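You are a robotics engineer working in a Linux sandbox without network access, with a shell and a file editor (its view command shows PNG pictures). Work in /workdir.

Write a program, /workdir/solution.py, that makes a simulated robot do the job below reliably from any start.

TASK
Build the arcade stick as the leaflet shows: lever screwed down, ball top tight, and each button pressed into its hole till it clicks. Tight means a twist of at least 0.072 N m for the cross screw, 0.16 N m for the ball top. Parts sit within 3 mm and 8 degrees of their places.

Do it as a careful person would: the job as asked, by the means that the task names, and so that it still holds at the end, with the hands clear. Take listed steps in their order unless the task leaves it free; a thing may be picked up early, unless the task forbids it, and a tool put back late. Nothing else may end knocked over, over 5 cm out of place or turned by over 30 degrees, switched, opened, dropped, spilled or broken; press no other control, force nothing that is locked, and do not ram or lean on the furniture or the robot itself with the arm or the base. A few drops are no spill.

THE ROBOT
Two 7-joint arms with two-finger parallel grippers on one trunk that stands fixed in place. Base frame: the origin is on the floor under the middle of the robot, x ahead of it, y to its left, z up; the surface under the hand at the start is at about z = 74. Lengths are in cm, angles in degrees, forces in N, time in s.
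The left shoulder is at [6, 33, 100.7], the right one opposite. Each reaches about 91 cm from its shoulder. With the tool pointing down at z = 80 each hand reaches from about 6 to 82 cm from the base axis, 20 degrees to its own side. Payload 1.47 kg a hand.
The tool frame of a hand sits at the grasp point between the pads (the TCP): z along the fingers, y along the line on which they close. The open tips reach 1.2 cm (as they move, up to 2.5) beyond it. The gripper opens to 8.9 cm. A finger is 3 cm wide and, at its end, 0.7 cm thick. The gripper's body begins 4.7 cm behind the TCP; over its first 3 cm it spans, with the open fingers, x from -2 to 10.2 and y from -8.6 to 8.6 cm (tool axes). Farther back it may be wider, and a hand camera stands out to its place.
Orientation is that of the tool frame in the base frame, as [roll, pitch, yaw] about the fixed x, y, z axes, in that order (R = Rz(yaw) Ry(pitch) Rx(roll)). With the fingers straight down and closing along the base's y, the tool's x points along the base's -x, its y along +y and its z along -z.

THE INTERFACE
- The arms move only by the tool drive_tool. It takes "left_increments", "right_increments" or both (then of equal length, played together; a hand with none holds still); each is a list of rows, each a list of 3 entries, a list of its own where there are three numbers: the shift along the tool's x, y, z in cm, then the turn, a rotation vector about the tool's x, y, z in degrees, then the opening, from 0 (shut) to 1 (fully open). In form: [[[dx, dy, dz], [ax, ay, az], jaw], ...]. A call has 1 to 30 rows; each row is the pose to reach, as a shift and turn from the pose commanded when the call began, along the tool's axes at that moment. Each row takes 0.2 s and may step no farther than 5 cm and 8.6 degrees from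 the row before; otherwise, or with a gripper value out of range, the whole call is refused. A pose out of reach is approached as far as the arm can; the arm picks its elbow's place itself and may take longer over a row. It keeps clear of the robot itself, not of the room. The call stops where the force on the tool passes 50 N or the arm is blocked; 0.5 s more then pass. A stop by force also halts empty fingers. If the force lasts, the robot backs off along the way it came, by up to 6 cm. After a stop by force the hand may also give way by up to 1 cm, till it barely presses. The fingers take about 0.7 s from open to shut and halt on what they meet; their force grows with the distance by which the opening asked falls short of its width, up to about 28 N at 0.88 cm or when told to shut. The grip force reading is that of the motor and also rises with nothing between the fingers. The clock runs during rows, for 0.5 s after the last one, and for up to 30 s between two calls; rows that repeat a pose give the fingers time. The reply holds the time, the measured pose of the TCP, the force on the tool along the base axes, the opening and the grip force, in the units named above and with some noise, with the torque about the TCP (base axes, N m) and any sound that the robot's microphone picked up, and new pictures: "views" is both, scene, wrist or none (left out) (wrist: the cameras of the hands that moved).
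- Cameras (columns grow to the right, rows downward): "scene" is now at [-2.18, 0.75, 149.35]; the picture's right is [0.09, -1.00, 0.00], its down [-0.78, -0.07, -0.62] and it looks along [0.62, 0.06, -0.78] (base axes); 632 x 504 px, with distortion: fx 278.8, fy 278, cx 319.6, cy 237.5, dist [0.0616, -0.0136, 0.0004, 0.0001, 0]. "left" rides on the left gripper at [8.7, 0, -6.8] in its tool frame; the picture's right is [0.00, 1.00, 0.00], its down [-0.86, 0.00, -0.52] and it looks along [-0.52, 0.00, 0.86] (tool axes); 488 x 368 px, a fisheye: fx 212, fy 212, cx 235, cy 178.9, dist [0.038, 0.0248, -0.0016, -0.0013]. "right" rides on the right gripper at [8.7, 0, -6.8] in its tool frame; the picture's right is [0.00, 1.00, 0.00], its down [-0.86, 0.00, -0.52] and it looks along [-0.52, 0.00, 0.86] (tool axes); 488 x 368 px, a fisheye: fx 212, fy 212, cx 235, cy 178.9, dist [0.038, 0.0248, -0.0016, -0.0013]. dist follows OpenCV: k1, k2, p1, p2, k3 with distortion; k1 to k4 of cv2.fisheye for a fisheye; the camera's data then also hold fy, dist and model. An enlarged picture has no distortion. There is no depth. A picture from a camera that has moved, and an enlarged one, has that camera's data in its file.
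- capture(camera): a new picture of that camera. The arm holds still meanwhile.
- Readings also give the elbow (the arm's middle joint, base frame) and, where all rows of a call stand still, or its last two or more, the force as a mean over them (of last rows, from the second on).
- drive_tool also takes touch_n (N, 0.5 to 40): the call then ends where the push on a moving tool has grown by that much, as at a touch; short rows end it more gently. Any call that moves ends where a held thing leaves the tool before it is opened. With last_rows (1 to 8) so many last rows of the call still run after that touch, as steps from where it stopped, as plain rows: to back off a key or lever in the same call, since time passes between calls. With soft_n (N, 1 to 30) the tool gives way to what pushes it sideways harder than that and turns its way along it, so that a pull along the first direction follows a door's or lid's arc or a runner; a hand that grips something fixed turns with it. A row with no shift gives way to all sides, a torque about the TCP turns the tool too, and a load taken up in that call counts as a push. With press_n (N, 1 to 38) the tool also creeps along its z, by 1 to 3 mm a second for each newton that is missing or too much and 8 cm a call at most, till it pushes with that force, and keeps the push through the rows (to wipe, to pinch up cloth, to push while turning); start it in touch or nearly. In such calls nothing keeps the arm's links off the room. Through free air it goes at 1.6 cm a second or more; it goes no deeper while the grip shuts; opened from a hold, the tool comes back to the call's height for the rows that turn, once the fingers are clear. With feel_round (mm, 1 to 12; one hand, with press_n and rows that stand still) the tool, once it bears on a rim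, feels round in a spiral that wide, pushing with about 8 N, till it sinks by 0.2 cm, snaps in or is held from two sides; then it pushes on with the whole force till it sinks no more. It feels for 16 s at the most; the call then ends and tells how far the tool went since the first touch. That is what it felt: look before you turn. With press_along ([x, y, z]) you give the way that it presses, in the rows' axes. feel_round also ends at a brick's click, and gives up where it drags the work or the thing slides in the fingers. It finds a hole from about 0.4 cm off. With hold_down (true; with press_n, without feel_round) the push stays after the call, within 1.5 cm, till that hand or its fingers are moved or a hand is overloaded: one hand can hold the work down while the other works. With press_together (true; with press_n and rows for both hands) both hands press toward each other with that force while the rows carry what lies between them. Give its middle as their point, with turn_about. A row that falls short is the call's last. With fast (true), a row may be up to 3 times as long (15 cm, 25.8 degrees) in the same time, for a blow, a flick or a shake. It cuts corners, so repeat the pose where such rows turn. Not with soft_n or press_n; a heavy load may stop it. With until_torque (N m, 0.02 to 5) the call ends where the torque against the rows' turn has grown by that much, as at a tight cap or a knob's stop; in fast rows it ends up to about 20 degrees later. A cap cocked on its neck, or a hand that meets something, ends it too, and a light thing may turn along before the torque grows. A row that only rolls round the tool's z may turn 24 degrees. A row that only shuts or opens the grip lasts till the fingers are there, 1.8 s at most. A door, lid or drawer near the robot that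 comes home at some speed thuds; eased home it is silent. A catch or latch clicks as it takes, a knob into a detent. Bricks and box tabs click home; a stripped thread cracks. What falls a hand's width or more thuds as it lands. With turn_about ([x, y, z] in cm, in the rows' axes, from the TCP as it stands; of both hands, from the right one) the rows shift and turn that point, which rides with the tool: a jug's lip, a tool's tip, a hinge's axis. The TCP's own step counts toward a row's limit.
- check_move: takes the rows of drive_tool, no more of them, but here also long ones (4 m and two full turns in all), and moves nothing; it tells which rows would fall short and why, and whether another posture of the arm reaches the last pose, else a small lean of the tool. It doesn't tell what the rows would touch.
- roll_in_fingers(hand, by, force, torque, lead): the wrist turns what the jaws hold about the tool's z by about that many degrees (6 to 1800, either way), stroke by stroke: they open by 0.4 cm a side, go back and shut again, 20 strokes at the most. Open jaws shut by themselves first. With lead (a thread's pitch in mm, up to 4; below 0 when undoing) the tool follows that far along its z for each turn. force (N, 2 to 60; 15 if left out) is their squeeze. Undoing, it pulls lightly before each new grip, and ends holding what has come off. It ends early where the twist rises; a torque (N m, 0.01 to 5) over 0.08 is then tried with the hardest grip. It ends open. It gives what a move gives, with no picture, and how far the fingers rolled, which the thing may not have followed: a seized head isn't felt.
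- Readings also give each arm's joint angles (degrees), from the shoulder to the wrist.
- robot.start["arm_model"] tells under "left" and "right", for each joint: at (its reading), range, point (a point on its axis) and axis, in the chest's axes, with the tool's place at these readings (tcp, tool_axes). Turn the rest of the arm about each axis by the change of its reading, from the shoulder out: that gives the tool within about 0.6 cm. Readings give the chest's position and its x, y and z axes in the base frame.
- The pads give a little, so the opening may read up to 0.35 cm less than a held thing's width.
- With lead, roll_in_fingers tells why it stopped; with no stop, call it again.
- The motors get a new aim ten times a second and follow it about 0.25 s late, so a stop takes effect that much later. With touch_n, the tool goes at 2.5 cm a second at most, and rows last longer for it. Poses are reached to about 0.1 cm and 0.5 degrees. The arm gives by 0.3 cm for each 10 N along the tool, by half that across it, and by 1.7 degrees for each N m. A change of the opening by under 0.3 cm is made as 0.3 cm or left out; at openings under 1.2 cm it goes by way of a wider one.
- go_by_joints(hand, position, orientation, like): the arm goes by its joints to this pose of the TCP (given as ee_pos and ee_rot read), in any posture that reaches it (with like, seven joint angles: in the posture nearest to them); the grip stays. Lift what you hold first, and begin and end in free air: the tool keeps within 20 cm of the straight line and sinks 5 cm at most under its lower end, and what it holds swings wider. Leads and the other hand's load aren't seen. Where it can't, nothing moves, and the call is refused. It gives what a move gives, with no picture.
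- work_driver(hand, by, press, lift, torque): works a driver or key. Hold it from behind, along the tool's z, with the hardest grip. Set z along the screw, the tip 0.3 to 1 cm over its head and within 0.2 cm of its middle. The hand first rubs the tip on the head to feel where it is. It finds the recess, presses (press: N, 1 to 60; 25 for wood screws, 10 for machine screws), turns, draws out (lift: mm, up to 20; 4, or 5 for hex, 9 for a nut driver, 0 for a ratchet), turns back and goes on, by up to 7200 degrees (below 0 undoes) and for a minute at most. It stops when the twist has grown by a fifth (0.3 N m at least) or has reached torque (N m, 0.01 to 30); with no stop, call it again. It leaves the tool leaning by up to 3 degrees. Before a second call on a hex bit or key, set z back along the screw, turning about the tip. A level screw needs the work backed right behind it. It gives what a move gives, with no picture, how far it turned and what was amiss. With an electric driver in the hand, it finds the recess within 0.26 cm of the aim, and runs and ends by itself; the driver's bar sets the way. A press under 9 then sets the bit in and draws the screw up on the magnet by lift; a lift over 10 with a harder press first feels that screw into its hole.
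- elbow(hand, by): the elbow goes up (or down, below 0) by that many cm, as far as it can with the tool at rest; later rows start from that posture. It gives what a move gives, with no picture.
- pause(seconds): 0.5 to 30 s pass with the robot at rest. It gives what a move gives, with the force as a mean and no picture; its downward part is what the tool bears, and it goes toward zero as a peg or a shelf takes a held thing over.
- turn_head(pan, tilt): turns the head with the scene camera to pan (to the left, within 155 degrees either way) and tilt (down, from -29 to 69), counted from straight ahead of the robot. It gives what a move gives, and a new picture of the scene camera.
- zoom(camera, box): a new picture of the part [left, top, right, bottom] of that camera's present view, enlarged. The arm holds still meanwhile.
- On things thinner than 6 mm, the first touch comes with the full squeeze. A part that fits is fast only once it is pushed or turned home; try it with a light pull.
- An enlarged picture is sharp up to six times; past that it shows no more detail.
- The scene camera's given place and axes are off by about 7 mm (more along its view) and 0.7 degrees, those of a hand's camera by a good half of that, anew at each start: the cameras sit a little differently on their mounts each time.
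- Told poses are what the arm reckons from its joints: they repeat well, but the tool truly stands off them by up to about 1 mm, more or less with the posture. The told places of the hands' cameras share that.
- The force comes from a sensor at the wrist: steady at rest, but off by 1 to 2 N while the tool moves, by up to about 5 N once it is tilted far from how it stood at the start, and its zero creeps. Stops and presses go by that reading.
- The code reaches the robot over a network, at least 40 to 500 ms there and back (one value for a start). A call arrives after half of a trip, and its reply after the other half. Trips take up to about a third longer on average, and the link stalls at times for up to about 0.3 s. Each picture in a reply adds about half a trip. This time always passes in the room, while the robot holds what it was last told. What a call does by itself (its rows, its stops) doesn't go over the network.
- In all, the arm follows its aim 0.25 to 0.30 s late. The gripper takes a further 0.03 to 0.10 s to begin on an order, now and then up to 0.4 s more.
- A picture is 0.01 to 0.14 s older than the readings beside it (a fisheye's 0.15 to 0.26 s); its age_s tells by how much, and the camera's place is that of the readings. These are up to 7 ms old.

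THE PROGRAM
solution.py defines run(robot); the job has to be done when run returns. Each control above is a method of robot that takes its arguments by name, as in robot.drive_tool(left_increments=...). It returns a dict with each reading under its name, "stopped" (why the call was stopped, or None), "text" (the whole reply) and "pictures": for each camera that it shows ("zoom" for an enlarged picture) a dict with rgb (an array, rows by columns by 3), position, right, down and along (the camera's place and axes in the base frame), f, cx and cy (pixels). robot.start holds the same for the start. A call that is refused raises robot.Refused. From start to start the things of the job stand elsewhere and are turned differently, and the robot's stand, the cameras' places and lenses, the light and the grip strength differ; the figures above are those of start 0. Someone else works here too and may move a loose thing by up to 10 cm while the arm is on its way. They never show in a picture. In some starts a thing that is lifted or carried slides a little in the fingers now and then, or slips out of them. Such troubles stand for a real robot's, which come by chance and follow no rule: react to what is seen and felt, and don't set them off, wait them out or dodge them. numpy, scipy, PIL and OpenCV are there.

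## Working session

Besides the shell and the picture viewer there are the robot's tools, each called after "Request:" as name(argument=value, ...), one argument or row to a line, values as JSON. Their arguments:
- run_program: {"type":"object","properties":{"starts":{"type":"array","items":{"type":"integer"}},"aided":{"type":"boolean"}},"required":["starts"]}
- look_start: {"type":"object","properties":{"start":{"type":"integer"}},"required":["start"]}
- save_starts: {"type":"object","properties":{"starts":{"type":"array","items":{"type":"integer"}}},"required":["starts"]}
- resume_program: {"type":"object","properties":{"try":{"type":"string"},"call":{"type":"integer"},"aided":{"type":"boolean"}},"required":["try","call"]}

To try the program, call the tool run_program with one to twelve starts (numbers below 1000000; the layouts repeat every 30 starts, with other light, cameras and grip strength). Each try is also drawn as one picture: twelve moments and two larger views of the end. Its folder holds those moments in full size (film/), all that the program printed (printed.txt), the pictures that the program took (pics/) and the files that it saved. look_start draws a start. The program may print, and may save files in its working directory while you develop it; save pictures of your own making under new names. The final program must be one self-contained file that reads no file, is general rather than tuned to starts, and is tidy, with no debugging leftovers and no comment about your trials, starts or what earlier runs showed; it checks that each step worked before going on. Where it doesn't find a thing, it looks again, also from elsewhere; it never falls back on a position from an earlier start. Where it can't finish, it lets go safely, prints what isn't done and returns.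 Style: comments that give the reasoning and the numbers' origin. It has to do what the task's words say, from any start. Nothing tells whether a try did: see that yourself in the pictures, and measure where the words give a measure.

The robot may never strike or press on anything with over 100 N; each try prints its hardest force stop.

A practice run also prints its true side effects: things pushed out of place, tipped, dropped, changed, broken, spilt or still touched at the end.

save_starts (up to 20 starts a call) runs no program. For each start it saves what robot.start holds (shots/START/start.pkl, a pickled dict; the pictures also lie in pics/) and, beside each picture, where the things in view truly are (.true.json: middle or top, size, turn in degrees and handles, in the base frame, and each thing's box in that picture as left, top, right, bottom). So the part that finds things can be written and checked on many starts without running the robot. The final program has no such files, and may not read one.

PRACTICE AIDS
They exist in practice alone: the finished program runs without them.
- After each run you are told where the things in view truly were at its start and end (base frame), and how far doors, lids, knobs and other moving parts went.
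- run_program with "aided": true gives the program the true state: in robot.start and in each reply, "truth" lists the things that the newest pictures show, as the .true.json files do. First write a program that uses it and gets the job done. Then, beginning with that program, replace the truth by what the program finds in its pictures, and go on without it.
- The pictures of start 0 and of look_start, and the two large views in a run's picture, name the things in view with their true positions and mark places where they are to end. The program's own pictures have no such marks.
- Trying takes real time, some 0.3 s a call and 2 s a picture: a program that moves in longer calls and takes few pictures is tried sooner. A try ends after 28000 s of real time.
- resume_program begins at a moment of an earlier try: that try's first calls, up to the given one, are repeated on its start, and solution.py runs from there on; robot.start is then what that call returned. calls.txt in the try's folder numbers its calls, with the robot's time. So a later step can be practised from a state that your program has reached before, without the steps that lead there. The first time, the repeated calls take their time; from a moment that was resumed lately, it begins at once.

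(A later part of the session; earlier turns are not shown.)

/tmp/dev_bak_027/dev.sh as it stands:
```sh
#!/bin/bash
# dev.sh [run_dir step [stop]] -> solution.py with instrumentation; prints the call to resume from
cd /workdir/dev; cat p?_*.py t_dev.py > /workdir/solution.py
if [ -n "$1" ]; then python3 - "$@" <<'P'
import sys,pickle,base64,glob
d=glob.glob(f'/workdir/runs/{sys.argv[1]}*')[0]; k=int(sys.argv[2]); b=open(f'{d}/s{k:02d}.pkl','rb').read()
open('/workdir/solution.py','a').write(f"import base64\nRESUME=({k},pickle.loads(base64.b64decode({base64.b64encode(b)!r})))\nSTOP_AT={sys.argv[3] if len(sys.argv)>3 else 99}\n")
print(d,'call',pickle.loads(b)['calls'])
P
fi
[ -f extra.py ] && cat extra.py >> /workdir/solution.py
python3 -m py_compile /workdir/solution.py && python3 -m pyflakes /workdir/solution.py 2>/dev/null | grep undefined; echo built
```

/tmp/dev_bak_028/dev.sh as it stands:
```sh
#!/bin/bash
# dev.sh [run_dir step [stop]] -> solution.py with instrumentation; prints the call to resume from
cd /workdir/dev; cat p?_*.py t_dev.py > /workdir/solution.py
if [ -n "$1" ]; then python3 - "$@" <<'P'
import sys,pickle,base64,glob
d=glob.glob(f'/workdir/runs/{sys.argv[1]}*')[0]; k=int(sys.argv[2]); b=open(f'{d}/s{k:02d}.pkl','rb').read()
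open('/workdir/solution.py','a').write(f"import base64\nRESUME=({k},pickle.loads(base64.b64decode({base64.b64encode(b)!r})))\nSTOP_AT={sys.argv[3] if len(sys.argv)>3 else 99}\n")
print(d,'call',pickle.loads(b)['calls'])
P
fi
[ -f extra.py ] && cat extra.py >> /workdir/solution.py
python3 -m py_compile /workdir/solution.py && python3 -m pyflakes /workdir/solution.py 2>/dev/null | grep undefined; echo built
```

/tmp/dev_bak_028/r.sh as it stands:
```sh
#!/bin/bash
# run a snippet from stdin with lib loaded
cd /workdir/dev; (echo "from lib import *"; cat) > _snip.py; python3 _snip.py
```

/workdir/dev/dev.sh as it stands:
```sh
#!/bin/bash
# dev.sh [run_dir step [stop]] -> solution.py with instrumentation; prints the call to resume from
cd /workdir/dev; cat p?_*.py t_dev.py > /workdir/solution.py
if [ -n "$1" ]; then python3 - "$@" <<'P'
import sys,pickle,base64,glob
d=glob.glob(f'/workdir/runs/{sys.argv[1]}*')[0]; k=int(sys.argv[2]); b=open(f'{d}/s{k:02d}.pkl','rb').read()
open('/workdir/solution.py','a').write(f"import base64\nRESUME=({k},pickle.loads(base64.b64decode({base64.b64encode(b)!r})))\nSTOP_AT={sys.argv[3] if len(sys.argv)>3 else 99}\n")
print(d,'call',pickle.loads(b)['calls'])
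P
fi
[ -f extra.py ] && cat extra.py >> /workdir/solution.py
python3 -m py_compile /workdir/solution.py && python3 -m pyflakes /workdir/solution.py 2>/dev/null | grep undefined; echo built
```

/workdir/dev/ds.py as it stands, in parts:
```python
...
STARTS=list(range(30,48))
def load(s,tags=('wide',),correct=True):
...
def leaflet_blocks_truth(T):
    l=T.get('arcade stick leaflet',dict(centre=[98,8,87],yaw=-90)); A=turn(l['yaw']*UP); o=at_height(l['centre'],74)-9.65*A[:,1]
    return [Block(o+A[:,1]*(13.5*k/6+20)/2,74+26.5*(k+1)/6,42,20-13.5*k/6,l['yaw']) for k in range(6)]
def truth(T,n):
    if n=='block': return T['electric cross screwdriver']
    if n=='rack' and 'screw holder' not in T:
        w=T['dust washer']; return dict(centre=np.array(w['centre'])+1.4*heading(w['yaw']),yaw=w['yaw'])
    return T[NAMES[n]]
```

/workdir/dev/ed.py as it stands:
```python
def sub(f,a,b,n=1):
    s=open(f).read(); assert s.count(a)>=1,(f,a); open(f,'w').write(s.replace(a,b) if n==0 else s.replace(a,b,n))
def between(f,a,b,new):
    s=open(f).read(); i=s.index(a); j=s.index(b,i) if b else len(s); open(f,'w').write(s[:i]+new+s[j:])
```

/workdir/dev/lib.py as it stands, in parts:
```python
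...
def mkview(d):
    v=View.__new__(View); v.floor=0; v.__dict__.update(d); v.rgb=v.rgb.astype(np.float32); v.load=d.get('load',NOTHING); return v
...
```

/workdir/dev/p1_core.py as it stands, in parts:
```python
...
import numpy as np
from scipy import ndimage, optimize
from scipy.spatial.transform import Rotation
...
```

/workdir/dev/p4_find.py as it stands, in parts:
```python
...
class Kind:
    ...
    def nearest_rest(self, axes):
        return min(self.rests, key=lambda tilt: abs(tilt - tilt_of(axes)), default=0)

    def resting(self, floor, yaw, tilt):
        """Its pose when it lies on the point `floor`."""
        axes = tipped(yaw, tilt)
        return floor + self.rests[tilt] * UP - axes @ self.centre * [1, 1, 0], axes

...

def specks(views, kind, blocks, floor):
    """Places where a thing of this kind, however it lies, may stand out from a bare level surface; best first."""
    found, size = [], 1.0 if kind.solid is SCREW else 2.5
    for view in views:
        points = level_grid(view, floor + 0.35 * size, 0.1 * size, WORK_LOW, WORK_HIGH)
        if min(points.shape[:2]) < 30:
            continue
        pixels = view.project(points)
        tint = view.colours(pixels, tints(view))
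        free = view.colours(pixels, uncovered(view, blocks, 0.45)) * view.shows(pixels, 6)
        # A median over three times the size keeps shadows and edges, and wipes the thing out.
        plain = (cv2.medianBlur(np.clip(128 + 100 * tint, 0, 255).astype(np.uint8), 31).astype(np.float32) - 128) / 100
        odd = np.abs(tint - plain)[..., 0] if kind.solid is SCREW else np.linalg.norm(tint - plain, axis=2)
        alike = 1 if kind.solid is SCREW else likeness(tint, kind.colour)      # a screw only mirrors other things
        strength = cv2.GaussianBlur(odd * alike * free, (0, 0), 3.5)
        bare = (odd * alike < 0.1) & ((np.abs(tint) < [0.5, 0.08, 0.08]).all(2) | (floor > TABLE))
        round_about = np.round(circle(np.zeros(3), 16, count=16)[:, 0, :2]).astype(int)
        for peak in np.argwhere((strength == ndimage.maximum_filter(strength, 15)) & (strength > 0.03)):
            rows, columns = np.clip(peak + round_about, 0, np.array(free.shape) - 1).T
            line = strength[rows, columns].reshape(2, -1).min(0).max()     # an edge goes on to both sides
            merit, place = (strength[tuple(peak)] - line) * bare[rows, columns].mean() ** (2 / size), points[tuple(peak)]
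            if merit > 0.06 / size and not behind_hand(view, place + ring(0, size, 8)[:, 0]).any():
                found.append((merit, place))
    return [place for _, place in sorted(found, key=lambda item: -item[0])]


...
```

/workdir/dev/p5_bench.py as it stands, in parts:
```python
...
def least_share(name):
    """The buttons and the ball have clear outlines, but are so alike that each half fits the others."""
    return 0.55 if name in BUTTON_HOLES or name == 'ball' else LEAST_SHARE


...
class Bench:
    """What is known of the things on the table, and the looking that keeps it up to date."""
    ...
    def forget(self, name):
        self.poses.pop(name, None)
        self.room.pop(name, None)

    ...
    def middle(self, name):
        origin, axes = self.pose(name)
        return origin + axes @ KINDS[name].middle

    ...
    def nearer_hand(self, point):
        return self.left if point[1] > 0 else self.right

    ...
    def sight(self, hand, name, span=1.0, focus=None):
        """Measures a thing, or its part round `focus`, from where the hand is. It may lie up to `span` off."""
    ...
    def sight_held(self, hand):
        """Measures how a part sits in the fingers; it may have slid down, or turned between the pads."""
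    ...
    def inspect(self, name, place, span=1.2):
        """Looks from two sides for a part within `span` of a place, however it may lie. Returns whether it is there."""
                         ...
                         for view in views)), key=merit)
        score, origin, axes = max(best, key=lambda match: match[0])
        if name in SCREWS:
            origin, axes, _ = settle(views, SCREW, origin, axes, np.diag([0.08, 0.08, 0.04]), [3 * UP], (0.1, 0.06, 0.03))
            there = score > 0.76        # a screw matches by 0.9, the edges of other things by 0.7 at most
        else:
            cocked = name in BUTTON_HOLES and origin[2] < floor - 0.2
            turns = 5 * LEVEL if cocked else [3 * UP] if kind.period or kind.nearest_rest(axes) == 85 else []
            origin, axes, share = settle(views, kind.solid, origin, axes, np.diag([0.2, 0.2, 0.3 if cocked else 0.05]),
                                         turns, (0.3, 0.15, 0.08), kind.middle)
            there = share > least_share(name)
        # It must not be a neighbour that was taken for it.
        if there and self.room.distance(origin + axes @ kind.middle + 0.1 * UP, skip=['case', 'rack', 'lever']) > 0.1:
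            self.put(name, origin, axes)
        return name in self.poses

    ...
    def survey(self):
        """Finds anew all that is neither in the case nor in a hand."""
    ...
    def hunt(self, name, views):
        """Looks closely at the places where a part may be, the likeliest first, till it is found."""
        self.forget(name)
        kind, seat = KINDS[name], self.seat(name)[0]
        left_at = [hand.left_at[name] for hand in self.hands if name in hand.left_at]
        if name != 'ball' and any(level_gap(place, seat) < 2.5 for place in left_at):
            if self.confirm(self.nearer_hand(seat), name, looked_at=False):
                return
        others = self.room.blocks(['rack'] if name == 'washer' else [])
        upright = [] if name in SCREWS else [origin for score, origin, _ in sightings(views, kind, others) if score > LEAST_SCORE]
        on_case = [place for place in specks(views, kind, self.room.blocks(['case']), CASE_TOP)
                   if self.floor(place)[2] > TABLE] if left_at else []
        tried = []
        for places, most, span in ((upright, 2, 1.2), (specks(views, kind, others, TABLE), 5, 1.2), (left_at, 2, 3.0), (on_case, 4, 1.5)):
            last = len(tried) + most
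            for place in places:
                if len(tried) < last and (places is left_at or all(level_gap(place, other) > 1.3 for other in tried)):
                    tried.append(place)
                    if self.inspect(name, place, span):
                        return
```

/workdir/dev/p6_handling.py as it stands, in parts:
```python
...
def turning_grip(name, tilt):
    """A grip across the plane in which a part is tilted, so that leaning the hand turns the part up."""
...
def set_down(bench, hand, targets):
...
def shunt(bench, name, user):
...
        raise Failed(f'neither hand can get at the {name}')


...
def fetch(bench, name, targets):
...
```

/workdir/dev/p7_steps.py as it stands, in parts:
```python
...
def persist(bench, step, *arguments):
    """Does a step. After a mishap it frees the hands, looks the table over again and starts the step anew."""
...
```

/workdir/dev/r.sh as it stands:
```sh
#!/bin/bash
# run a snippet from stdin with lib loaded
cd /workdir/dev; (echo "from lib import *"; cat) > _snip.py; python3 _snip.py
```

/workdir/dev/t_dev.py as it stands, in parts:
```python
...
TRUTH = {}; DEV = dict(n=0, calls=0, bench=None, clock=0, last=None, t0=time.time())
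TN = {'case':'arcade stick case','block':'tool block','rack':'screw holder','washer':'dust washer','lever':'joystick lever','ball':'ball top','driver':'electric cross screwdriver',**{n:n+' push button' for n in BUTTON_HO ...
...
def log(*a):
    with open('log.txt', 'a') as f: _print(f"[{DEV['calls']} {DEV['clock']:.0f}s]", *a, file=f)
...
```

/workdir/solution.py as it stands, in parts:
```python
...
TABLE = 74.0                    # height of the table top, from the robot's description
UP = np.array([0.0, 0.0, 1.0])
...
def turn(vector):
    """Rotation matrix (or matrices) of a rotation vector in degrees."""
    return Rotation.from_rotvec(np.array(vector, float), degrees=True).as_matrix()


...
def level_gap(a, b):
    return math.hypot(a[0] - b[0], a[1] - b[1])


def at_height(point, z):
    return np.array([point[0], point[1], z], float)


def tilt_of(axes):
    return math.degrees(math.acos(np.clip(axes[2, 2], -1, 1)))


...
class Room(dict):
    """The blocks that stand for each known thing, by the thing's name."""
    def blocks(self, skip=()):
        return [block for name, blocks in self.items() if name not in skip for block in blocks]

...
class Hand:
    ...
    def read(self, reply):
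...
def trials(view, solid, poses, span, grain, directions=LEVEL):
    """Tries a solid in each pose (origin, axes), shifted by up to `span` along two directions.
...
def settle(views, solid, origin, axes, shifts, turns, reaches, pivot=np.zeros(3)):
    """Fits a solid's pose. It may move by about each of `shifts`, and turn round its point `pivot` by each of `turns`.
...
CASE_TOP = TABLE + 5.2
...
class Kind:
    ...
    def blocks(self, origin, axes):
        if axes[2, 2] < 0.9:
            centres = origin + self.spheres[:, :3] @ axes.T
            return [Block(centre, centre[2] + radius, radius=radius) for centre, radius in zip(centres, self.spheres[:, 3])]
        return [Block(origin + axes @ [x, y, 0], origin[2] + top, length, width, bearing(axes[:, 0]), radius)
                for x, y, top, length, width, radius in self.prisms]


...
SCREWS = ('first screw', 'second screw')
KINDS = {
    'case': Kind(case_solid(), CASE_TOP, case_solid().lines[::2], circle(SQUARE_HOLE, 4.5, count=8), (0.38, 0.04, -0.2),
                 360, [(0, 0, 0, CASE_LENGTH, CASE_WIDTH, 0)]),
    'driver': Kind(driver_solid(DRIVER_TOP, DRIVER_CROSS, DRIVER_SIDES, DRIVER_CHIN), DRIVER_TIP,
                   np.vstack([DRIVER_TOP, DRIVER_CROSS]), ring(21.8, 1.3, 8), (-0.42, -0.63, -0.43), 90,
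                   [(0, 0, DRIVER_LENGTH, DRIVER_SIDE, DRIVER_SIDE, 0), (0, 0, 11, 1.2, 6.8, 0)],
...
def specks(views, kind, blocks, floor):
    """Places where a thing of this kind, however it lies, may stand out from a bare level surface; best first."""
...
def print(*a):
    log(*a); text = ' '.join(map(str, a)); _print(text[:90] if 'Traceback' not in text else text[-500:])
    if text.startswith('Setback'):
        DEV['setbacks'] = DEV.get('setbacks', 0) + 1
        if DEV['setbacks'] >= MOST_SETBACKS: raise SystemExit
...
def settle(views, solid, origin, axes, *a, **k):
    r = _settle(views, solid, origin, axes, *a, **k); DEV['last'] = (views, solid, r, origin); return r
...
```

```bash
        point, width = 0.85, 2 * BUTTON_HOLES[name][1] - 0.05     # by the body, above the flange
    else:
        point, width = 2.62, FITTING_GRIPS[name].width
    # Beyond these leans the camera or the wrist comes down on the table.
    return Grip(point * UP, (0, 0, 2.2 if name in SCREWS else 1.9), width + 1.6, width, (0, 180), range(-40, 66, 5))


def grip_for(bench, name, grips):
    """The grip from this table, unless the part lies so that it needs another."""
    grip, (origin, axes) = grips[name], bench.pose(name)
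    tilt = KINDS[name].nearest_rest(axes)
    if name != 'ball' and tilt not in (0, 80):
        return turning_grip(name, tilt)
    height = (origin + axes @ grip.point - bench.floor(origin))[2]
    if (name == 'washer' or name in BUTTON_HOLES) and height < 0.9:
        return Grip(grip.point, (tip_reach(grip.width) - height) * UP, grip.opening, grip.width, ALL_ROUND, low=True)
    return grip


def merits(hand, positions''')
between('p6_handling.py',"            k = taking.argmax()","def close_on",'''            # From opposite sides a tilted part is turned in opposite ways; otherwise all facings carry alike.
            for k in np.argsort(-taking)[:2 if len(taking) == 2 else 1]:
                if taking[k] > -np.inf:
                    held = Held(name, grip, (origin - positions[k]) @ tools[k], tools[k].T @ axes, 0)
                    merit = taking[k] + targets.merits(hand, held).max()
                    if merit > best:
                        best, way = merit, (grip, hand, lean, k)
    return way


''')
sub('p6_handling.py','"""The hand, lean and facing by which a part is best taken','"""The grip with the hand, lean and facing by which a part is best taken')
sub('p6_handling.py',''' and brought to a target; None if there is none."""''',''' to a target; None if there is none."""''')
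sub('p6_handling.py','''    # The fingers must stand on the table to get a screw; the table's height is known to 0.1.
    position, tool = pose(-0.15 if name in SCREWS else 0)
    hand.lower(position, tool, slowly=0.5 if name in SCREWS else 0.1, touch_n=3 if name in SCREWS else 5)
''','''    # Heights are known to 0.1, so for a low part the fingers go on till they touch.
    position, tool = pose(-0.15 - tip_reach(grip.width) + tip_reach(grip.opening) if False else -0.15 if grip.low else 0)
    hand.lower(position, tool, slowly=0.5 if grip.low else 0.1, touch_n=3 if grip.low else 5)
''')
sub('p6_handling.py',"-0.15 - tip_reach(grip.width) + tip_reach(grip.opening) if False else ","")
between('p6_handling.py',"def take(","# ---------------------------------------------------------------- putting one",'''def take(bench, name, grip, hand, lean, k):
    close_on(bench, name, grip, hand, lean, k)
    origin, axes = bench.pose(name)
    tilt = KINDS[name].nearest_rest(axes)
    if name in BUTTON_HOLES and tilt == 0:      # the pads set a cocked button straight
        origin, axes = origin + (axes - np.eye(3)) @ grip.point, np.eye(3)
    origin, axes = hand.to_tool(origin), hand.axes.T @ axes
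    origin[1] -= (origin + axes @ grip.point)[1]        # the fingers have centred it
    hand.held = Held(name, grip, origin, axes, tilt)
    bench.forget(name)
    if hand.shift(grip.rise * UP, step=0.5, touch_n=15) or abs(hand.width - grip.width) > 0.4:
        let_go(hand, grip.rise)
        raise Failed(f'the {name} did not come up with the hand')
    return hand


def let_go(hand, rise):
    """Opens just enough to free the part, and goes straight up."""
    hand.part_with()
    hand.set_opening(hand.width + 0.9)
    hand.shift(rise * UP, step=1.0)


def resting_places(bench, name, user, tilt, drop=0.0):
    """Targets for a part at this tilt, `drop` above free spots of the table where the hand `user` can take it upright."""
    kind = KINDS[name]
    spots = np.array([(x, y, TABLE + drop) for x in range(36, 67, 3) for y in range(-36, 37, 3)], float)
    # The taller a thing is, the more room the hand needs beside it.
    free = np.min([block.level_distance(spots) - 0.3 * (block.top - TABLE) for block in bench.room.blocks([name])], 0)
    reach = np.linalg.norm((spots - user.arm.shoulder)[:, :2], axis=1)
    bonus = np.where((free > kind.size + 1) & (reach > 33) & (reach < 62), np.minimum(free - kind.size, 7) / 3, -np.inf)
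    bonus -= 0.02 * np.abs(reach - 50)
    origins, axes, bonuses = [], [], []
    for _ in range(8):
        spot, outward = spots[bonus.argmax()], bearing(spots[bonus.argmax()] - user.arm.shoulder)
        # A screw is taken facing its head, and the wrist can't face the shoulder.
        for yaw in range(-120, 121, 30) if name in SCREWS else range(0, 360, 30):
            for column, value in zip((origins, axes, bonuses), (*kind.resting(spot, outward + yaw, tilt), bonus.max())):
                column.append(value)
        bonus[np.linalg.norm(spots - spot, axis=1) < 8] = -np.inf
    return Targets(np.array(origins), np.array(axes), 4.0, np.array(bonuses))


def set_down(bench, hand, targets):
    held = hand.held
    origin, axes = targets.approach(hand)
    position, tool = held.tool_poses(origin - 0.3 * UP, axes)
    hand.lower(position, tool, slowly=1.6 if held.name in SCREWS else 1.0, touch_n=3)
    if hand.position[2] - position[2] > 1.7:
        hand.shift(targets.rise * UP)
        raise Failed(f'the spot for the {held.name} is not free')
    let_go(hand, held.grip.rise)
    bench.put(held.name, origin, axes)


def carry_over(bench, name, grip, targets):
    """Takes a part to one of these resting places. False if there is no way."""
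    way = best_way(bench, name, grip, targets)
    if way:
        set_down(bench, take(bench, name, *way), targets)
        if name != 'ball' and tilt_of(bench.pose(name)[1]) > 30:     # on its side it may have rolled
            bench.inspect(name, bench.middle(name), span=2.0)
    return way is not None


def shunt(bench, name, user):
    """Moves a part, as it lies, to a free spot within the upright reach of the hand `user`."""
    targets = resting_places(bench, name, user, KINDS[name].nearest_rest(bench.pose(name)[1]))
    if not carry_over(bench, name, grip_for(bench, name, MOVING_GRIPS), targets):
        raise Failed(f'neither hand can get at the {name}')


def turn_over(bench, name, user, goal):
    """Sets a part down at the tilt `goal`, which may differ from its own by 100 degrees. False if there is no way."""
    origin, axes = bench.pose(name)
    tilt = KINDS[name].nearest_rest(axes)
    # Held by its shank, a screw is too thin to be set right down by a leaning hand.
    targets = resting_places(bench, name, user, goal, drop=1.2 if name in SCREWS else 0)
    # Standing on an end, it can be tipped in any direction.
    for yaw in bearing(origin - user.arm.shoulder) + np.array([0, 40, -40, 80, -80]) if tilt % 180 == 0 else [bearing(axes[:, 2])]:
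        bench.put(name, origin, tipped(yaw, tilt_of(axes)))
        if carry_over(bench, name, turning_grip(name, tilt), targets):
            return True
    return False


def fetch(bench, name, targets):
    """Takes a part by its fitting grip, first turning it up or moving it if need be. Returns the hand."""
    user, needed = bench.nearer_hand(targets.origins[0]), next(iter(KINDS[name].rests), 0)
    for _ in range(7):
        if name != 'ball' or bench.circle_ball():
            tilt = KINDS[name].nearest_rest(bench.pose(name)[1])
            if tilt == needed:
                way = best_way(bench, name, grip_for(bench, name, FITTING_GRIPS), targets)
                if way:
                    return take(bench, name, *way)
            elif turn_over(bench, name, user, needed if tilt - needed <= 100 else 85):
                continue
        if name not in MOVING_GRIPS:
            break
        shunt(bench, name, user)
    raise Failed(f'the {name} cannot be taken so that it reaches its place')


''')
sub('p6_handling.py','''clear of the line of sight.
    """

    def __init__(self, tip, depth, enough, up, back, yaws=ALL_ROUND):
        self.tip, self.depth, self.enough, self.up, self.back, self.yaws = tip * UP, depth, enough, up, back, yaws
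''','''clear of the line of sight.
    The way down ends at a push of `force`.
    """

    def __init__(self, tip, depth, enough, up, back, yaws=ALL_ROUND, force=4):
        self.tip, self.depth, self.enough, self.force = tip * UP, depth, enough, force
        self.up, self.back, self.yaws = up, back, yaws
''')
sub('p6_handling.py',"(2, 0), (-2, 0)])","(2, 0), (-2, 0),\n                         (1, 1), (-1, -1), (1, -1), (-1, 1)])")
sub('p6_handling.py',"slowly=mating.depth + 0.33, touch_n=4)","slowly=mating.depth + 0.33, touch_n=mating.force)")

# ---- p7
between('p7_steps.py',"def fit_part","def stand_screw_up",'''def fit_part(bench, name, mating, point):
    """Fetches a part and lowers it into the mouth at this point of the case. Returns the hand, still shut."""
    origin, axes = bench.pose('case')
    hand = fetch(bench, name, mating.targets(origin + axes @ point, axes))
    insert(bench, hand, mating, *on_case(bench, hand, point))
    return hand


def leave_seated(bench, hand):
    """Lets a part go, and checks that it has dropped into its seat."""
    name = hand.held.name
    let_go(hand, hand.held.grip.rise)
    hand.set_opening(FULL_OPEN)
    if not bench.confirm(hand, name):
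        raise Failed(f'the {name} has not dropped into its place')


def set_lever_in(bench, name):
    # The fingertips stand out 0.65 under the plate, so the lever drops by that much.
    leave_seated(bench, fit_part(bench, name, Mating(0, 2.3, 1.6, up=2.5, back=4, yaws=(0, 180)), SQUARE_HOLE))


''')
sub('p7_steps.py',"def place_screw(","def set_screw_in(")
sub('p7_steps.py',"leave_seated(bench, hand, most=0.9)","leave_seated(bench, hand)")
between('p7_steps.py',"        reply = hand.read(bench.robot.work_driver","    raise Failed(f'the {name} could not be driven",'''        hand.heard = ''
        reply = hand.read(bench.robot.work_driver(hand=hand.name, by=7200, press=12, lift=4))
        hand.move(at_height(hand.position, position[2] + 2.5), tool)
        if 'twist' in str(reply['stopped']) and 'click' in hand.heard:
            return
''')
sub('p7_steps.py',"Mating(0, depth + 0.1, depth - 0.5, up=2.5, back=2.5, yaws=(0, 180)), mouth, aim)","Mating(0, depth + 0.1, depth - 0.5, up=2.5, back=2.5, yaws=(0, 180), force=9), mouth, aim)")
between('p7_steps.py',"def fit_washer","def press_button",'''def put_washer_on(bench, name):
    # It is let go 1.6 above its seat, where leaning fingers still clear the screws' heads.
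    leave_seated(bench, fit_part(bench, name, Mating(-0.2, 2.1, 1.4, up=2, back=3), SHAFT_TOP))


def grip_ball_on_shaft(bench):
    """Shuts a hand on the ball where the thread begins, which is 0.45 inside its hole. Returns the hand."""
    origin, axes = bench.pose('ball')
    if level_gap(origin, bench.seat('ball')[0]) < 0.5:
        way = best_way(bench, 'ball', FITTING_GRIPS['ball'], Targets(origin, np.array([tipped(yaw, 0) for yaw in ALL_ROUND]), 1.0))
        if way is None:
            raise Failed('the ball top cannot be reached on the shaft')
        close_on(bench, 'ball', *way)
        return way[1]
    try:
        hand = fit_part(bench, 'ball', Mating(-BALL_FLAT, 0.7, 0.28, up=2, back=3), SHAFT_TOP)
    except WouldNotGoIn:
        # Its hole may lie askew, yet too low to be seen. A quarter turn brings it into view.
        free_hands(bench)
        turn_over(bench, 'ball', bench.nearer_hand(bench.middle('ball')), 85)
        raise
    hand.part_with()
    return hand


def screw_ball_on(bench, name):
    hand = grip_ball_on_shaft(bench)
    bench.forget(name)
    for _ in range(4):
        # 0.16 N m are asked for; the rest covers the error of the wrist's sensor.
        reply = hand.read(bench.robot.roll_in_fingers(hand=hand.name, by=1800, force=15, torque=0.25, lead=1.0))
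        if 'twist' in str(reply['stopped']):
            break
    hand.set_opening(5)
    hand.shift(4.5 * UP)
    if 'twist' not in str(reply['stopped']) or not bench.confirm(hand, name):
        raise Failed('the ball top did not screw down')


def set_button_in(bench, name):
    # Its foot is rounded off by 0.4, so from about that depth on it finds its way. It is let go with the
    # fingertips 1 above the case, over the caps of its neighbours.
    leave_seated(bench, fit_part(bench, name, Mating(0, 0.8, 0.35, up=2, back=3, force=5), BUTTON_HOLES[name][0]))


''')
sub('p7_steps.py','''slowly=1.2, touch_n=4)
''','''slowly=1.2, touch_n=4)
    if not -0.45 < hand.position[2] - positions[0, 2] < 0.7:
        raise Failed(f'the {name} button is not under the fingers')
''')
sub('p6_handling.py',"    raise Failed(f'the {hand.held.name} would not go in')","    raise WouldNotGoIn(f'the {hand.held.name} would not go in')")
sub('p6_handling.py',"class Mating:",'''class WouldNotGoIn(Failed):
    """A part met something at every try."""


class Mating:''')
sub('p7_steps.py',"            hand.held = None\n","            hand.part_with()\n")
sub('p7_steps.py',"resting_places(bench, hand.held.name, hand))","resting_places(bench, hand.held.name, hand, hand.held.tilt))")
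sub('p7_steps.py','''            return step(bench, *arguments)
''','''            if step in SEATING_STEPS and arguments[0] in bench.placed:
                return None     # it has fallen right into its place
            return step(bench, *arguments)
''')
sub('p7_steps.py',"def persist(","SEATING_STEPS = (set_lever_in, set_screw_in, put_washer_on, set_button_in)\n\n\ndef persist(")
sub('p7_steps.py',"fit_lever)]","set_lever_in, 'lever')]")
sub('p7_steps.py',"place_screw, name","set_screw_in, name")
sub('p7_steps.py',"('put the washer on', fit_washer), ('screw the ball top on', fit_ball)]","('put the washer on', put_washer_on, 'washer'),\n              ('screw the ball top on', screw_ball_on, 'ball')]")
sub('p7_steps.py',"place_button, name","set_button_in, name")
# ball on the shaft as a likely pose
sub('p5_bench.py','''        if name == 'washer':
            poses.append''','''        if name == 'ball' and level_gap(place, self.seat(name)[0]) < 1.5:
            return [(self.seat(name)[0] + height * UP, np.eye(3)) for height in (0, 0.3, 0.6, 0.9)]
        if name == 'washer':
            poses.append''')
# dev hooks
between('t_dev.py',"after(Bench, 'height_over_seat'","def _surveyed",'''after(Bench, 'seen_seated', lambda r, b, h, n: log(' seat', n, r, 'h', round(DEV['last'][2][0][2] - b.seat(n)[0][2], 2), mark('seat_' + n), err(n, *DEV['last'][2][:2])))
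after(Bench, 'inspect', lambda r, b, n, p, *a, **k: log(' inspect', n, p, r, mark('inspect_' + n), err(n, *DEV['last'][2][:2])))
after(Bench, 'circle_ball', lambda r, b: log(' circle', r, err('ball', *b.poses['ball']), round(bearing(b.poses['ball'][1][:, 2]))))
''')
sub('t_dev.py',"*held[1:])","*held[1:], 0)")
sub('t_dev.py',"'electric cross screwdriver shaft' in TRUTH:","'electric cross screwdriver shaft' in TRUTH and level_gap(TRUTH['electric cross screwdriver shaft']['pivot'], x['centre']) < 2:")
sub('sum.py',"m[1].replace('place_','').replace('_button','').replace('fit_','')","m[1]")
sub('sum.py',"'place_screw' in l","'set_screw_in' in l")
sub('sum.py',"(sight [lr]|held|seat) (.*?) (?:\\S+ )?#","(sight [lr]|held|seat|inspect) ((?:first |second )?\\w+) .*?#")
sub('lib.py',"def mkview(d):\n    v=View.__new__(View);","def mkview(d):\n    v=View.__new__(View); v.floor=0;")
sub('lib.py',"v=View.__new__(View); v.__dict__.update(d); return (v,*rest)","return (mkview(d),*rest)")
E
./dev.sh; cat ds.py; grep -n "lying_screw\|inspect_screw\|height_over_seat" p?_*.py t_dev.py
```

```text
built
from lib import *
STARTS=list(range(30,48))
def load(s,tags=('wide',),correct=True):
    D,T,SC,ERR=pickle.load(open(glob.glob(f'/workdir/runs/02[34]_start{s}/data.pkl')[0],'rb'))
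    out=[]
    for t,h,d in D:
        if t in tags:
            v=mkview(d); v.hand=h; v.tag=t
            v.correct(ERR[h][1] if h and correct else np.zeros(6))
            if s==31 and h and correct: v.correct(np.array({'right':[-0.32,0.19,-0.41,0.51,-0.02,-0.23],'left':[-0.09,-0.02,-0.31,0.27,0.18,0.4]}[h]))
            out.append(v)
    return out,T,SC,ERR
NAMES={'case':'arcade stick case','block':'tool block','rack':'screw holder','washer':'dust washer','lever':'joystick lever','ball':'ball top',**{n:n+' push button' for n in BUTTON_HOLES}}
def leaflet_blocks_truth(T):
    l=T.get('arcade stick leaflet',dict(centre=[98,8,87],yaw=-90)); A=turn(l['yaw']*UP); o=at_height(l['centre'],74)-9.65*A[:,1]
    return [Block(o+A[:,1]*(13.5*k/6+20)/2,74+26.5*(k+1)/6,42,20-13.5*k/6,l['yaw']) for k in range(6)]
def truth(T,n):
    if n=='block': return T['electric cross screwdriver']
    if n=='rack' and 'screw holder' not in T:
        w=T['dust washer']; return dict(centre=np.array(w['centre'])+1.4*heading(w['yaw']),yaw=w['yaw'])
    return T[NAMES[n]]
```

```bash
cd /workdir/dev
./dev.sh; python3 -m pyflakes /workdir/solution.py 2>&1 | head; grep -c "" p?_*.py; ./r.sh <<'E'
from ds import *
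import time
for s in STARTS[:18]:
    V,T,SC,ERR=load(s)
    room=Room()
    for n in KINDS:
        if n in SCREWS: continue
        try: x=truth(T,n)
        except KeyError: continue
        room[n]=KINDS[n].blocks(at_height(x['centre'],KINDS[n].z) if n in KINDS else 0,turn(x['yaw']*UP)) if n!='driver' else KINDS[n].blocks(at_height(truth(T,'block')['centre'],KINDS[n].z),turn(x['yaw']*UP))
    room['block']=KINDS['block'].blocks(at_height(truth(T,'block')['centre'],74),turn(truth(T,'block')['yaw']*UP))
    room['leaflet']=leaflet_blocks_truth(T)
    def ranks(places,targets):
        d=[]
        for p in places:
            if all(level_gap(p,q)>1.3 for q in d): d.append(p)
        return [next((k for k,p in enumerate(d) if level_gap(p,t)<1.2),None) for t in targets],len(d)
    t=time.time(); out=[ranks(specks(V,KINDS[SCREWS[0]],room.blocks(),TABLE),[x['centre'] for x in SC])]
    for n in ('grey','white','pink','washer'[:0] or 'blue'):
        out.append((n,*ranks(specks(V,KINDS[n],room.blocks([n]),TABLE),[truth(T,n)['centre']])))
    print(s,out,round(time.time()-t,1))
E
```

```text
built
python3.13: No module named pyflakes
p1_core.py:436
p2_view.py:325
p3_parts.py:148
p4_find.py:268
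p5_bench.py:357
p6_handling.py:307
p7_steps.py:367
30 [([0, 1], 2), ('grey', [4], 32), ('white', [0], 3), ('pink', [0], 3), ('blue', [0], 2)] 0.7
31 [([1, 0], 4), ('grey', [0], 31), ('white', [0], 1), ('pink', [0], 2), ('blue', [0], 2)] 0.7
32 [([0, 1], 3), ('grey', [1], 33), ('white', [0], 2), ('pink', [0], 1), ('blue', [0], 2)] 0.7
33 [([0, 1], 3), ('grey', [3], 29), ('white', [0], 2), ('pink', [0], 2), ('blue', [0], 1)] 0.7
34 [([1, 0], 4), ('grey', [0], 30), ('white', [0], 2), ('pink', [2], 3), ('blue', [0], 2)] 0.7
35 [([2, 1], 7), ('grey', [0], 24), ('white', [0], 2), ('pink', [0], 2), ('blue', [0], 1)] 0.7
36 [([1, 0], 7), ('grey', [2], 30), ('white', [0], 3), ('pink', [0], 2), ('blue', [0], 1)] 0.7
37 [([0, 1], 7), ('grey', [0], 26), ('white', [0], 2), ('pink', [1], 3), ('blue', [0], 2)] 0.8
38 [([1, 0], 6), ('grey', [0], 25), ('white', [1], 3), ('pink', [1], 3), ('blue', [0], 2)] 0.7
39 [([1, 0], 2), ('grey', [0], 27), ('white', [0], 2), ('pink', [1], 3), ('blue', [0], 2)] 0.7
40 [([0, 1], 3), ('grey', [0], 26), ('white', [0], 2), ('pink', [1], 2), ('blue', [0], 2)] 0.7
41 [([1, 0], 3), ('grey', [3], 29), ('white', [0], 2), ('pink', [1], 3), ('blue', [1], 2)] 0.7
42 [([0, 1], 2), ('grey', [0], 29), ('white', [0], 2), ('pink', [0], 2), ('blue', [0], 2)] 0.7
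43 [([0, 1], 2), ('grey', [None], 28), ('white', [1], 3), ('pink', [0], 2), ('blue', [0], 2)] 0.7
44 [([0, 1], 4), ('grey', [1], 34), ('white', [0], 3), ('pink', [0], 3), ('blue', [1], 2)] 0.7
45 [([1, 0], 2), ('grey', [4], 27), ('white', [1], 3), ('pink', [0], 2), ('blue', [0], 2)] 0.7
46 [([0, 1], 2), ('grey', [1], 31), ('white', [0], 2), ('pink', [0], 3), ('blue', [1], 2)] 0.7
47 [([0, 1], 5), ('grey', [None], 28), ('white', [0], 3), ('pink', [0], 3), ('blue', [1], 2)] 0.7
```

```bash
cd /workdir/dev; cat > undef.py <<'E'
import sys,dis,builtins,ast
src=open(sys.argv[1]).read(); code=compile(src,'s','exec'); used=set(); made=set(dir(builtins))
def walk(c,top):
    for i in dis.get_instructions(c):
        if i.opname in('LOAD_GLOBAL','LOAD_NAME'): used.add(i.argval)
        if i.opname in('STORE_NAME','STORE_GLOBAL'): made.add(i.argval)
    for k in c.co_consts:
        if hasattr(k,'co_code'): walk(k,False)
walk(code,True)
if used-made-{'__name__'}: print('UNDEFINED',used-made)
if len(sys.argv)>2:
    attrs={n.attr for n in ast.walk(ast.parse(src)) if isinstance(n,ast.Attribute)}
    print('unused',sorted(n for n in made-used-set(dir(builtins))-attrs if not n.startswith('__')))
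E
sed -i 's#python3 -m py_compile /workdir/solution.py && .*#python3 undef.py /workdir/solution.py; echo built#' dev.sh
python3 - <<'E'
from ed import *
sub('p4_find.py','''def specks(views, kind, blocks, floor):
    """Places where a thing of this kind, however it lies, may stand out from a bare level surface; best first."""''','''def specks(views, kind, blocks, floor, near):
    """Places where a thing of this kind, however it lies, may stand out from a bare level surface.

    The clearest come first, and among them those close to any of the places `near`.
    """''')
sub('p4_find.py',"                found.append((merit, place))","                found.append((merit / (10 + min((level_gap(place, other) for other in near), default=0)), place))")
sub('p5_bench.py',"self.room.blocks(['case']), CASE_TOP)","self.room.blocks(['case']), CASE_TOP, left_at)")
between('p5_bench.py',"        tried = []\n        for places, most",None,'''        on_table, tried = specks(views, kind, others, TABLE, left_at), []
        for places, most, span in ((upright, 2, 1.2), (on_table, 5, 1.2), (left_at, 2, 3.0), (on_case, 4, 1.5)):
            last = len(tried) + most
            for place in places:
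                if len(tried) < last and (places is left_at or all(level_gap(place, other) > 1.3 for other in tried)):
                    tried.append(place)
                    if self.inspect(name, place, span):
                        return
''')
E
./dev.sh; cat p?_*.py > /tmp/f.py; python3 undef.py /tmp/f.py 1
./r.sh <<'E'
import time
for s,what in ((70,'ball'),(81,'ball'),(75,'red')):
    D,poses=pickle.load(open(f'/workdir/runs/028_start{s}/data.pkl','rb'))
    B=[x for x in D if x[0]=='ball']; c=np.array(B[0][2]['ball top' if what=='ball' else 'red push button']['centre'])
    V=[mkview(x[1]) for x in B]
    for k in range(1,min(len(V),5)):
        views=[V[0],V[k]]; out=[]
        for name in ('red','ball'):
            kind=KINDS[name]; t=time.time()
            P=[kind.resting(at_height(c+[.3,-.2,0],TABLE),yaw,tilt) for tilt in ((0,) if name=='ball' else kind.rests) for yaw in (range(0,360,6) if tilt%180 else (0,))]
            merit=lambda m: np.mean([x[0] for x in m])-.15*min(level_gap(m[0][1],m[-1][1]),1)
            best=max(zip(*(trials(v,kind.solid,P,1.2,.08) for v in views)),key=merit)
            sc,o,A=max(best,key=lambda m:m[0])
            o,A,q=settle(views,kind.solid,o,A,np.diag([.2,.2,.05]),[3*UP] if kind.nearest_rest(A)==85 else [],(.3,.15,.08),kind.middle)
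            out.append(f'{name}: merit {merit(best):.2f} q {q:.2f} tilt {tilt_of(A):.0f} ({time.time()-t:.1f}s)')
        print(s,what,out)
E
```

```text
built
unused ['optimize', 'run']
70 ball ['red: merit 0.44 q 0.23 tilt 180 (0.6s)', 'ball: merit 0.72 q 0.69 tilt 0 (0.1s)']
70 ball ['red: merit 0.45 q 0.15 tilt 180 (0.5s)', 'ball: merit 0.72 q 0.89 tilt 0 (0.1s)']
70 ball ['red: merit 0.41 q 0.18 tilt 180 (0.5s)', 'ball: merit 0.71 q 0.91 tilt 0 (0.1s)']
70 ball ['red: merit 0.42 q 0.20 tilt 180 (0.6s)', 'ball: merit 0.71 q 0.60 tilt 0 (0.1s)']
81 ball ['red: merit 0.39 q 0.15 tilt 180 (0.6s)', 'ball: merit 0.72 q 0.80 tilt 0 (0.1s)']
75 red ['red: merit 0.61 q 0.79 tilt 0 (0.6s)', 'ball: merit 0.73 q 0.54 tilt 0 (0.1s)']
75 red ['red: merit 0.57 q 0.77 tilt 0 (0.6s)', 'ball: merit 0.59 q 0.43 tilt 0 (0.1s)']
75 red ['red: merit 0.54 q 0.57 tilt 0 (0.6s)', 'ball: merit 0.56 q 0.42 tilt 0 (0.1s)']
75 red ['red: merit 0.56 q 0.48 tilt 0 (0.6s)', 'ball: merit 0.54 q 0.47 tilt 0 (0.1s)']
```

```bash
cd /workdir/dev; python3 - <<'E'
from ed import *
sub('p1_core.py',"from scipy import ndimage, optimize","from scipy import ndimage")
sub('p5_bench.py','''            origin, axes, share = settle(views, kind.solid, origin, axes, np.diag([0.2, 0.2, 0.3 if cocked else 0.05]),
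                                         turns, (0.3, 0.15, 0.08), kind.middle)
            there = share > least_share(name)
''','''            origin, axes, _ = settle(views, kind.solid, origin, axes, np.diag([0.2, 0.2, 0.3 if cocked else 0.05]),
                                     turns, (0.3, 0.15, 0.08), kind.middle)
            # Each posture of the arm has its own small error, so each view is judged by itself.
            there = all(settle([view], kind.solid, origin, axes, 0.08 * np.eye(3), [], (0.12, 0.06))[2] > least_share(name)
                        for view in views)
''')
E
./r.sh <<'E'
for s,what in ((70,'ball'),(81,'ball'),(75,'red')):
    D,poses=pickle.load(open(f'/workdir/runs/028_start{s}/data.pkl','rb'))
    B=[x for x in D if x[0]=='ball']; c=np.array(B[0][2]['ball top' if what=='ball' else 'red push button']['centre'])
    V=[mkview(x[1]) for x in B]
    for k in range(1,min(len(V),6)):
        views=[V[0],V[k]]; out=[]
        for name in ('red','ball'):
            kind=KINDS[name]
            P=[kind.resting(at_height(c+[.3,-.2,0],TABLE),yaw,tilt) for tilt in ((0,) if name=='ball' else kind.rests) for yaw in (range(0,360,6) if tilt%180 else (0,))]
            merit=lambda m: np.mean([x[0] for x in m])-.15*min(level_gap(m[0][1],m[-1][1]),1)
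            best=max(zip(*(trials(v,kind.solid,P,1.2,.08) for v in views)),key=merit)
            sc,o,A=max(best,key=lambda m:m[0])
            o,A,q=settle(views,kind.solid,o,A,np.diag([.2,.2,.05]),[3*UP] if kind.nearest_rest(A)==85 else [],(.3,.15,.08),kind.middle)
            out.append((name,[round(settle([v],kind.solid,o,A,.08*np.eye(3),[],(.12,.06))[2],2) for v in views]))
        print(s,what,out)
E
```

```text
70 ball [('red', [0.19, 0.28]), ('ball', [0.96, 0.96])]
70 ball [('red', [0.27, 0.08]), ('ball', [0.98, 0.92])]
70 ball [('red', [0.25, 0.1]), ('ball', [0.98, 1.0])]
70 ball [('red', [0.22, 0.21]), ('ball', [0.98, 0.96])]
70 ball [('red', [0.24, 0.16]), ('ball', [0.98, 0.98])]
81 ball [('red', [0.17, 0.15]), ('ball', [0.94, 0.9])]
75 red [('red', [0.88, 0.91]), ('ball', [0.71, 1.0])]
75 red [('red', [0.85, 0.95]), ('ball', [0.71, 0.4])]
75 red [('red', [0.85, 0.92]), ('ball', [0.77, 0.15])]
75 red [('red', [0.85, 0.98]), ('ball', [0.73, 0.23])]
75 red [('red', [0.85, 0.9]), ('ball', [0.73, 0.27])]
```

```bash
cd /workdir/dev; cat > extra.py <<'E'

MOST_SETBACKS = 6
def t_fetch(bench, name):
    user = bench.nearer_hand(bench.middle(name))
    hand = fetch(bench, name, resting_places(bench, name, user, 0))
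    bench.sight_held(hand)
    set_down(bench, hand, resting_places(bench, name, hand, 0))
    bench.sight(hand, name)
    log('RESULT', name, TRUTH[TN[name]])
def t_lay(bench, name, goal):
    user = bench.nearer_hand(bench.middle(name))
    if not turn_over(bench, name, user, 85):
        shunt(bench, name, user); log('LAY', turn_over(bench, name, user, 85))
    if goal == 180:
        log('FLIP', carry_over(bench, name, turning_grip(name, 85), resting_places(bench, name, user, 180, drop=1.1)))
    log('LAID', TRUTH[TN[name]])
def t_lose(bench):
    for n in ('blue', 'white', 'grey'): bench.forget(n)
    bench.survey()
def _run(robot):
    bench = Bench(robot)
    for step in [(Bench.survey,), (t_fetch, 'ball'), (t_lay, 'blue', 85), (t_lay, 'white', 180), (t_lay, 'grey', 85), (t_lose,), (t_fetch, 'blue'), (t_fetch, 'white'), (t_fetch, 'grey')]:
        persist(bench, *step)
E
./dev.sh
```

```text
built
```

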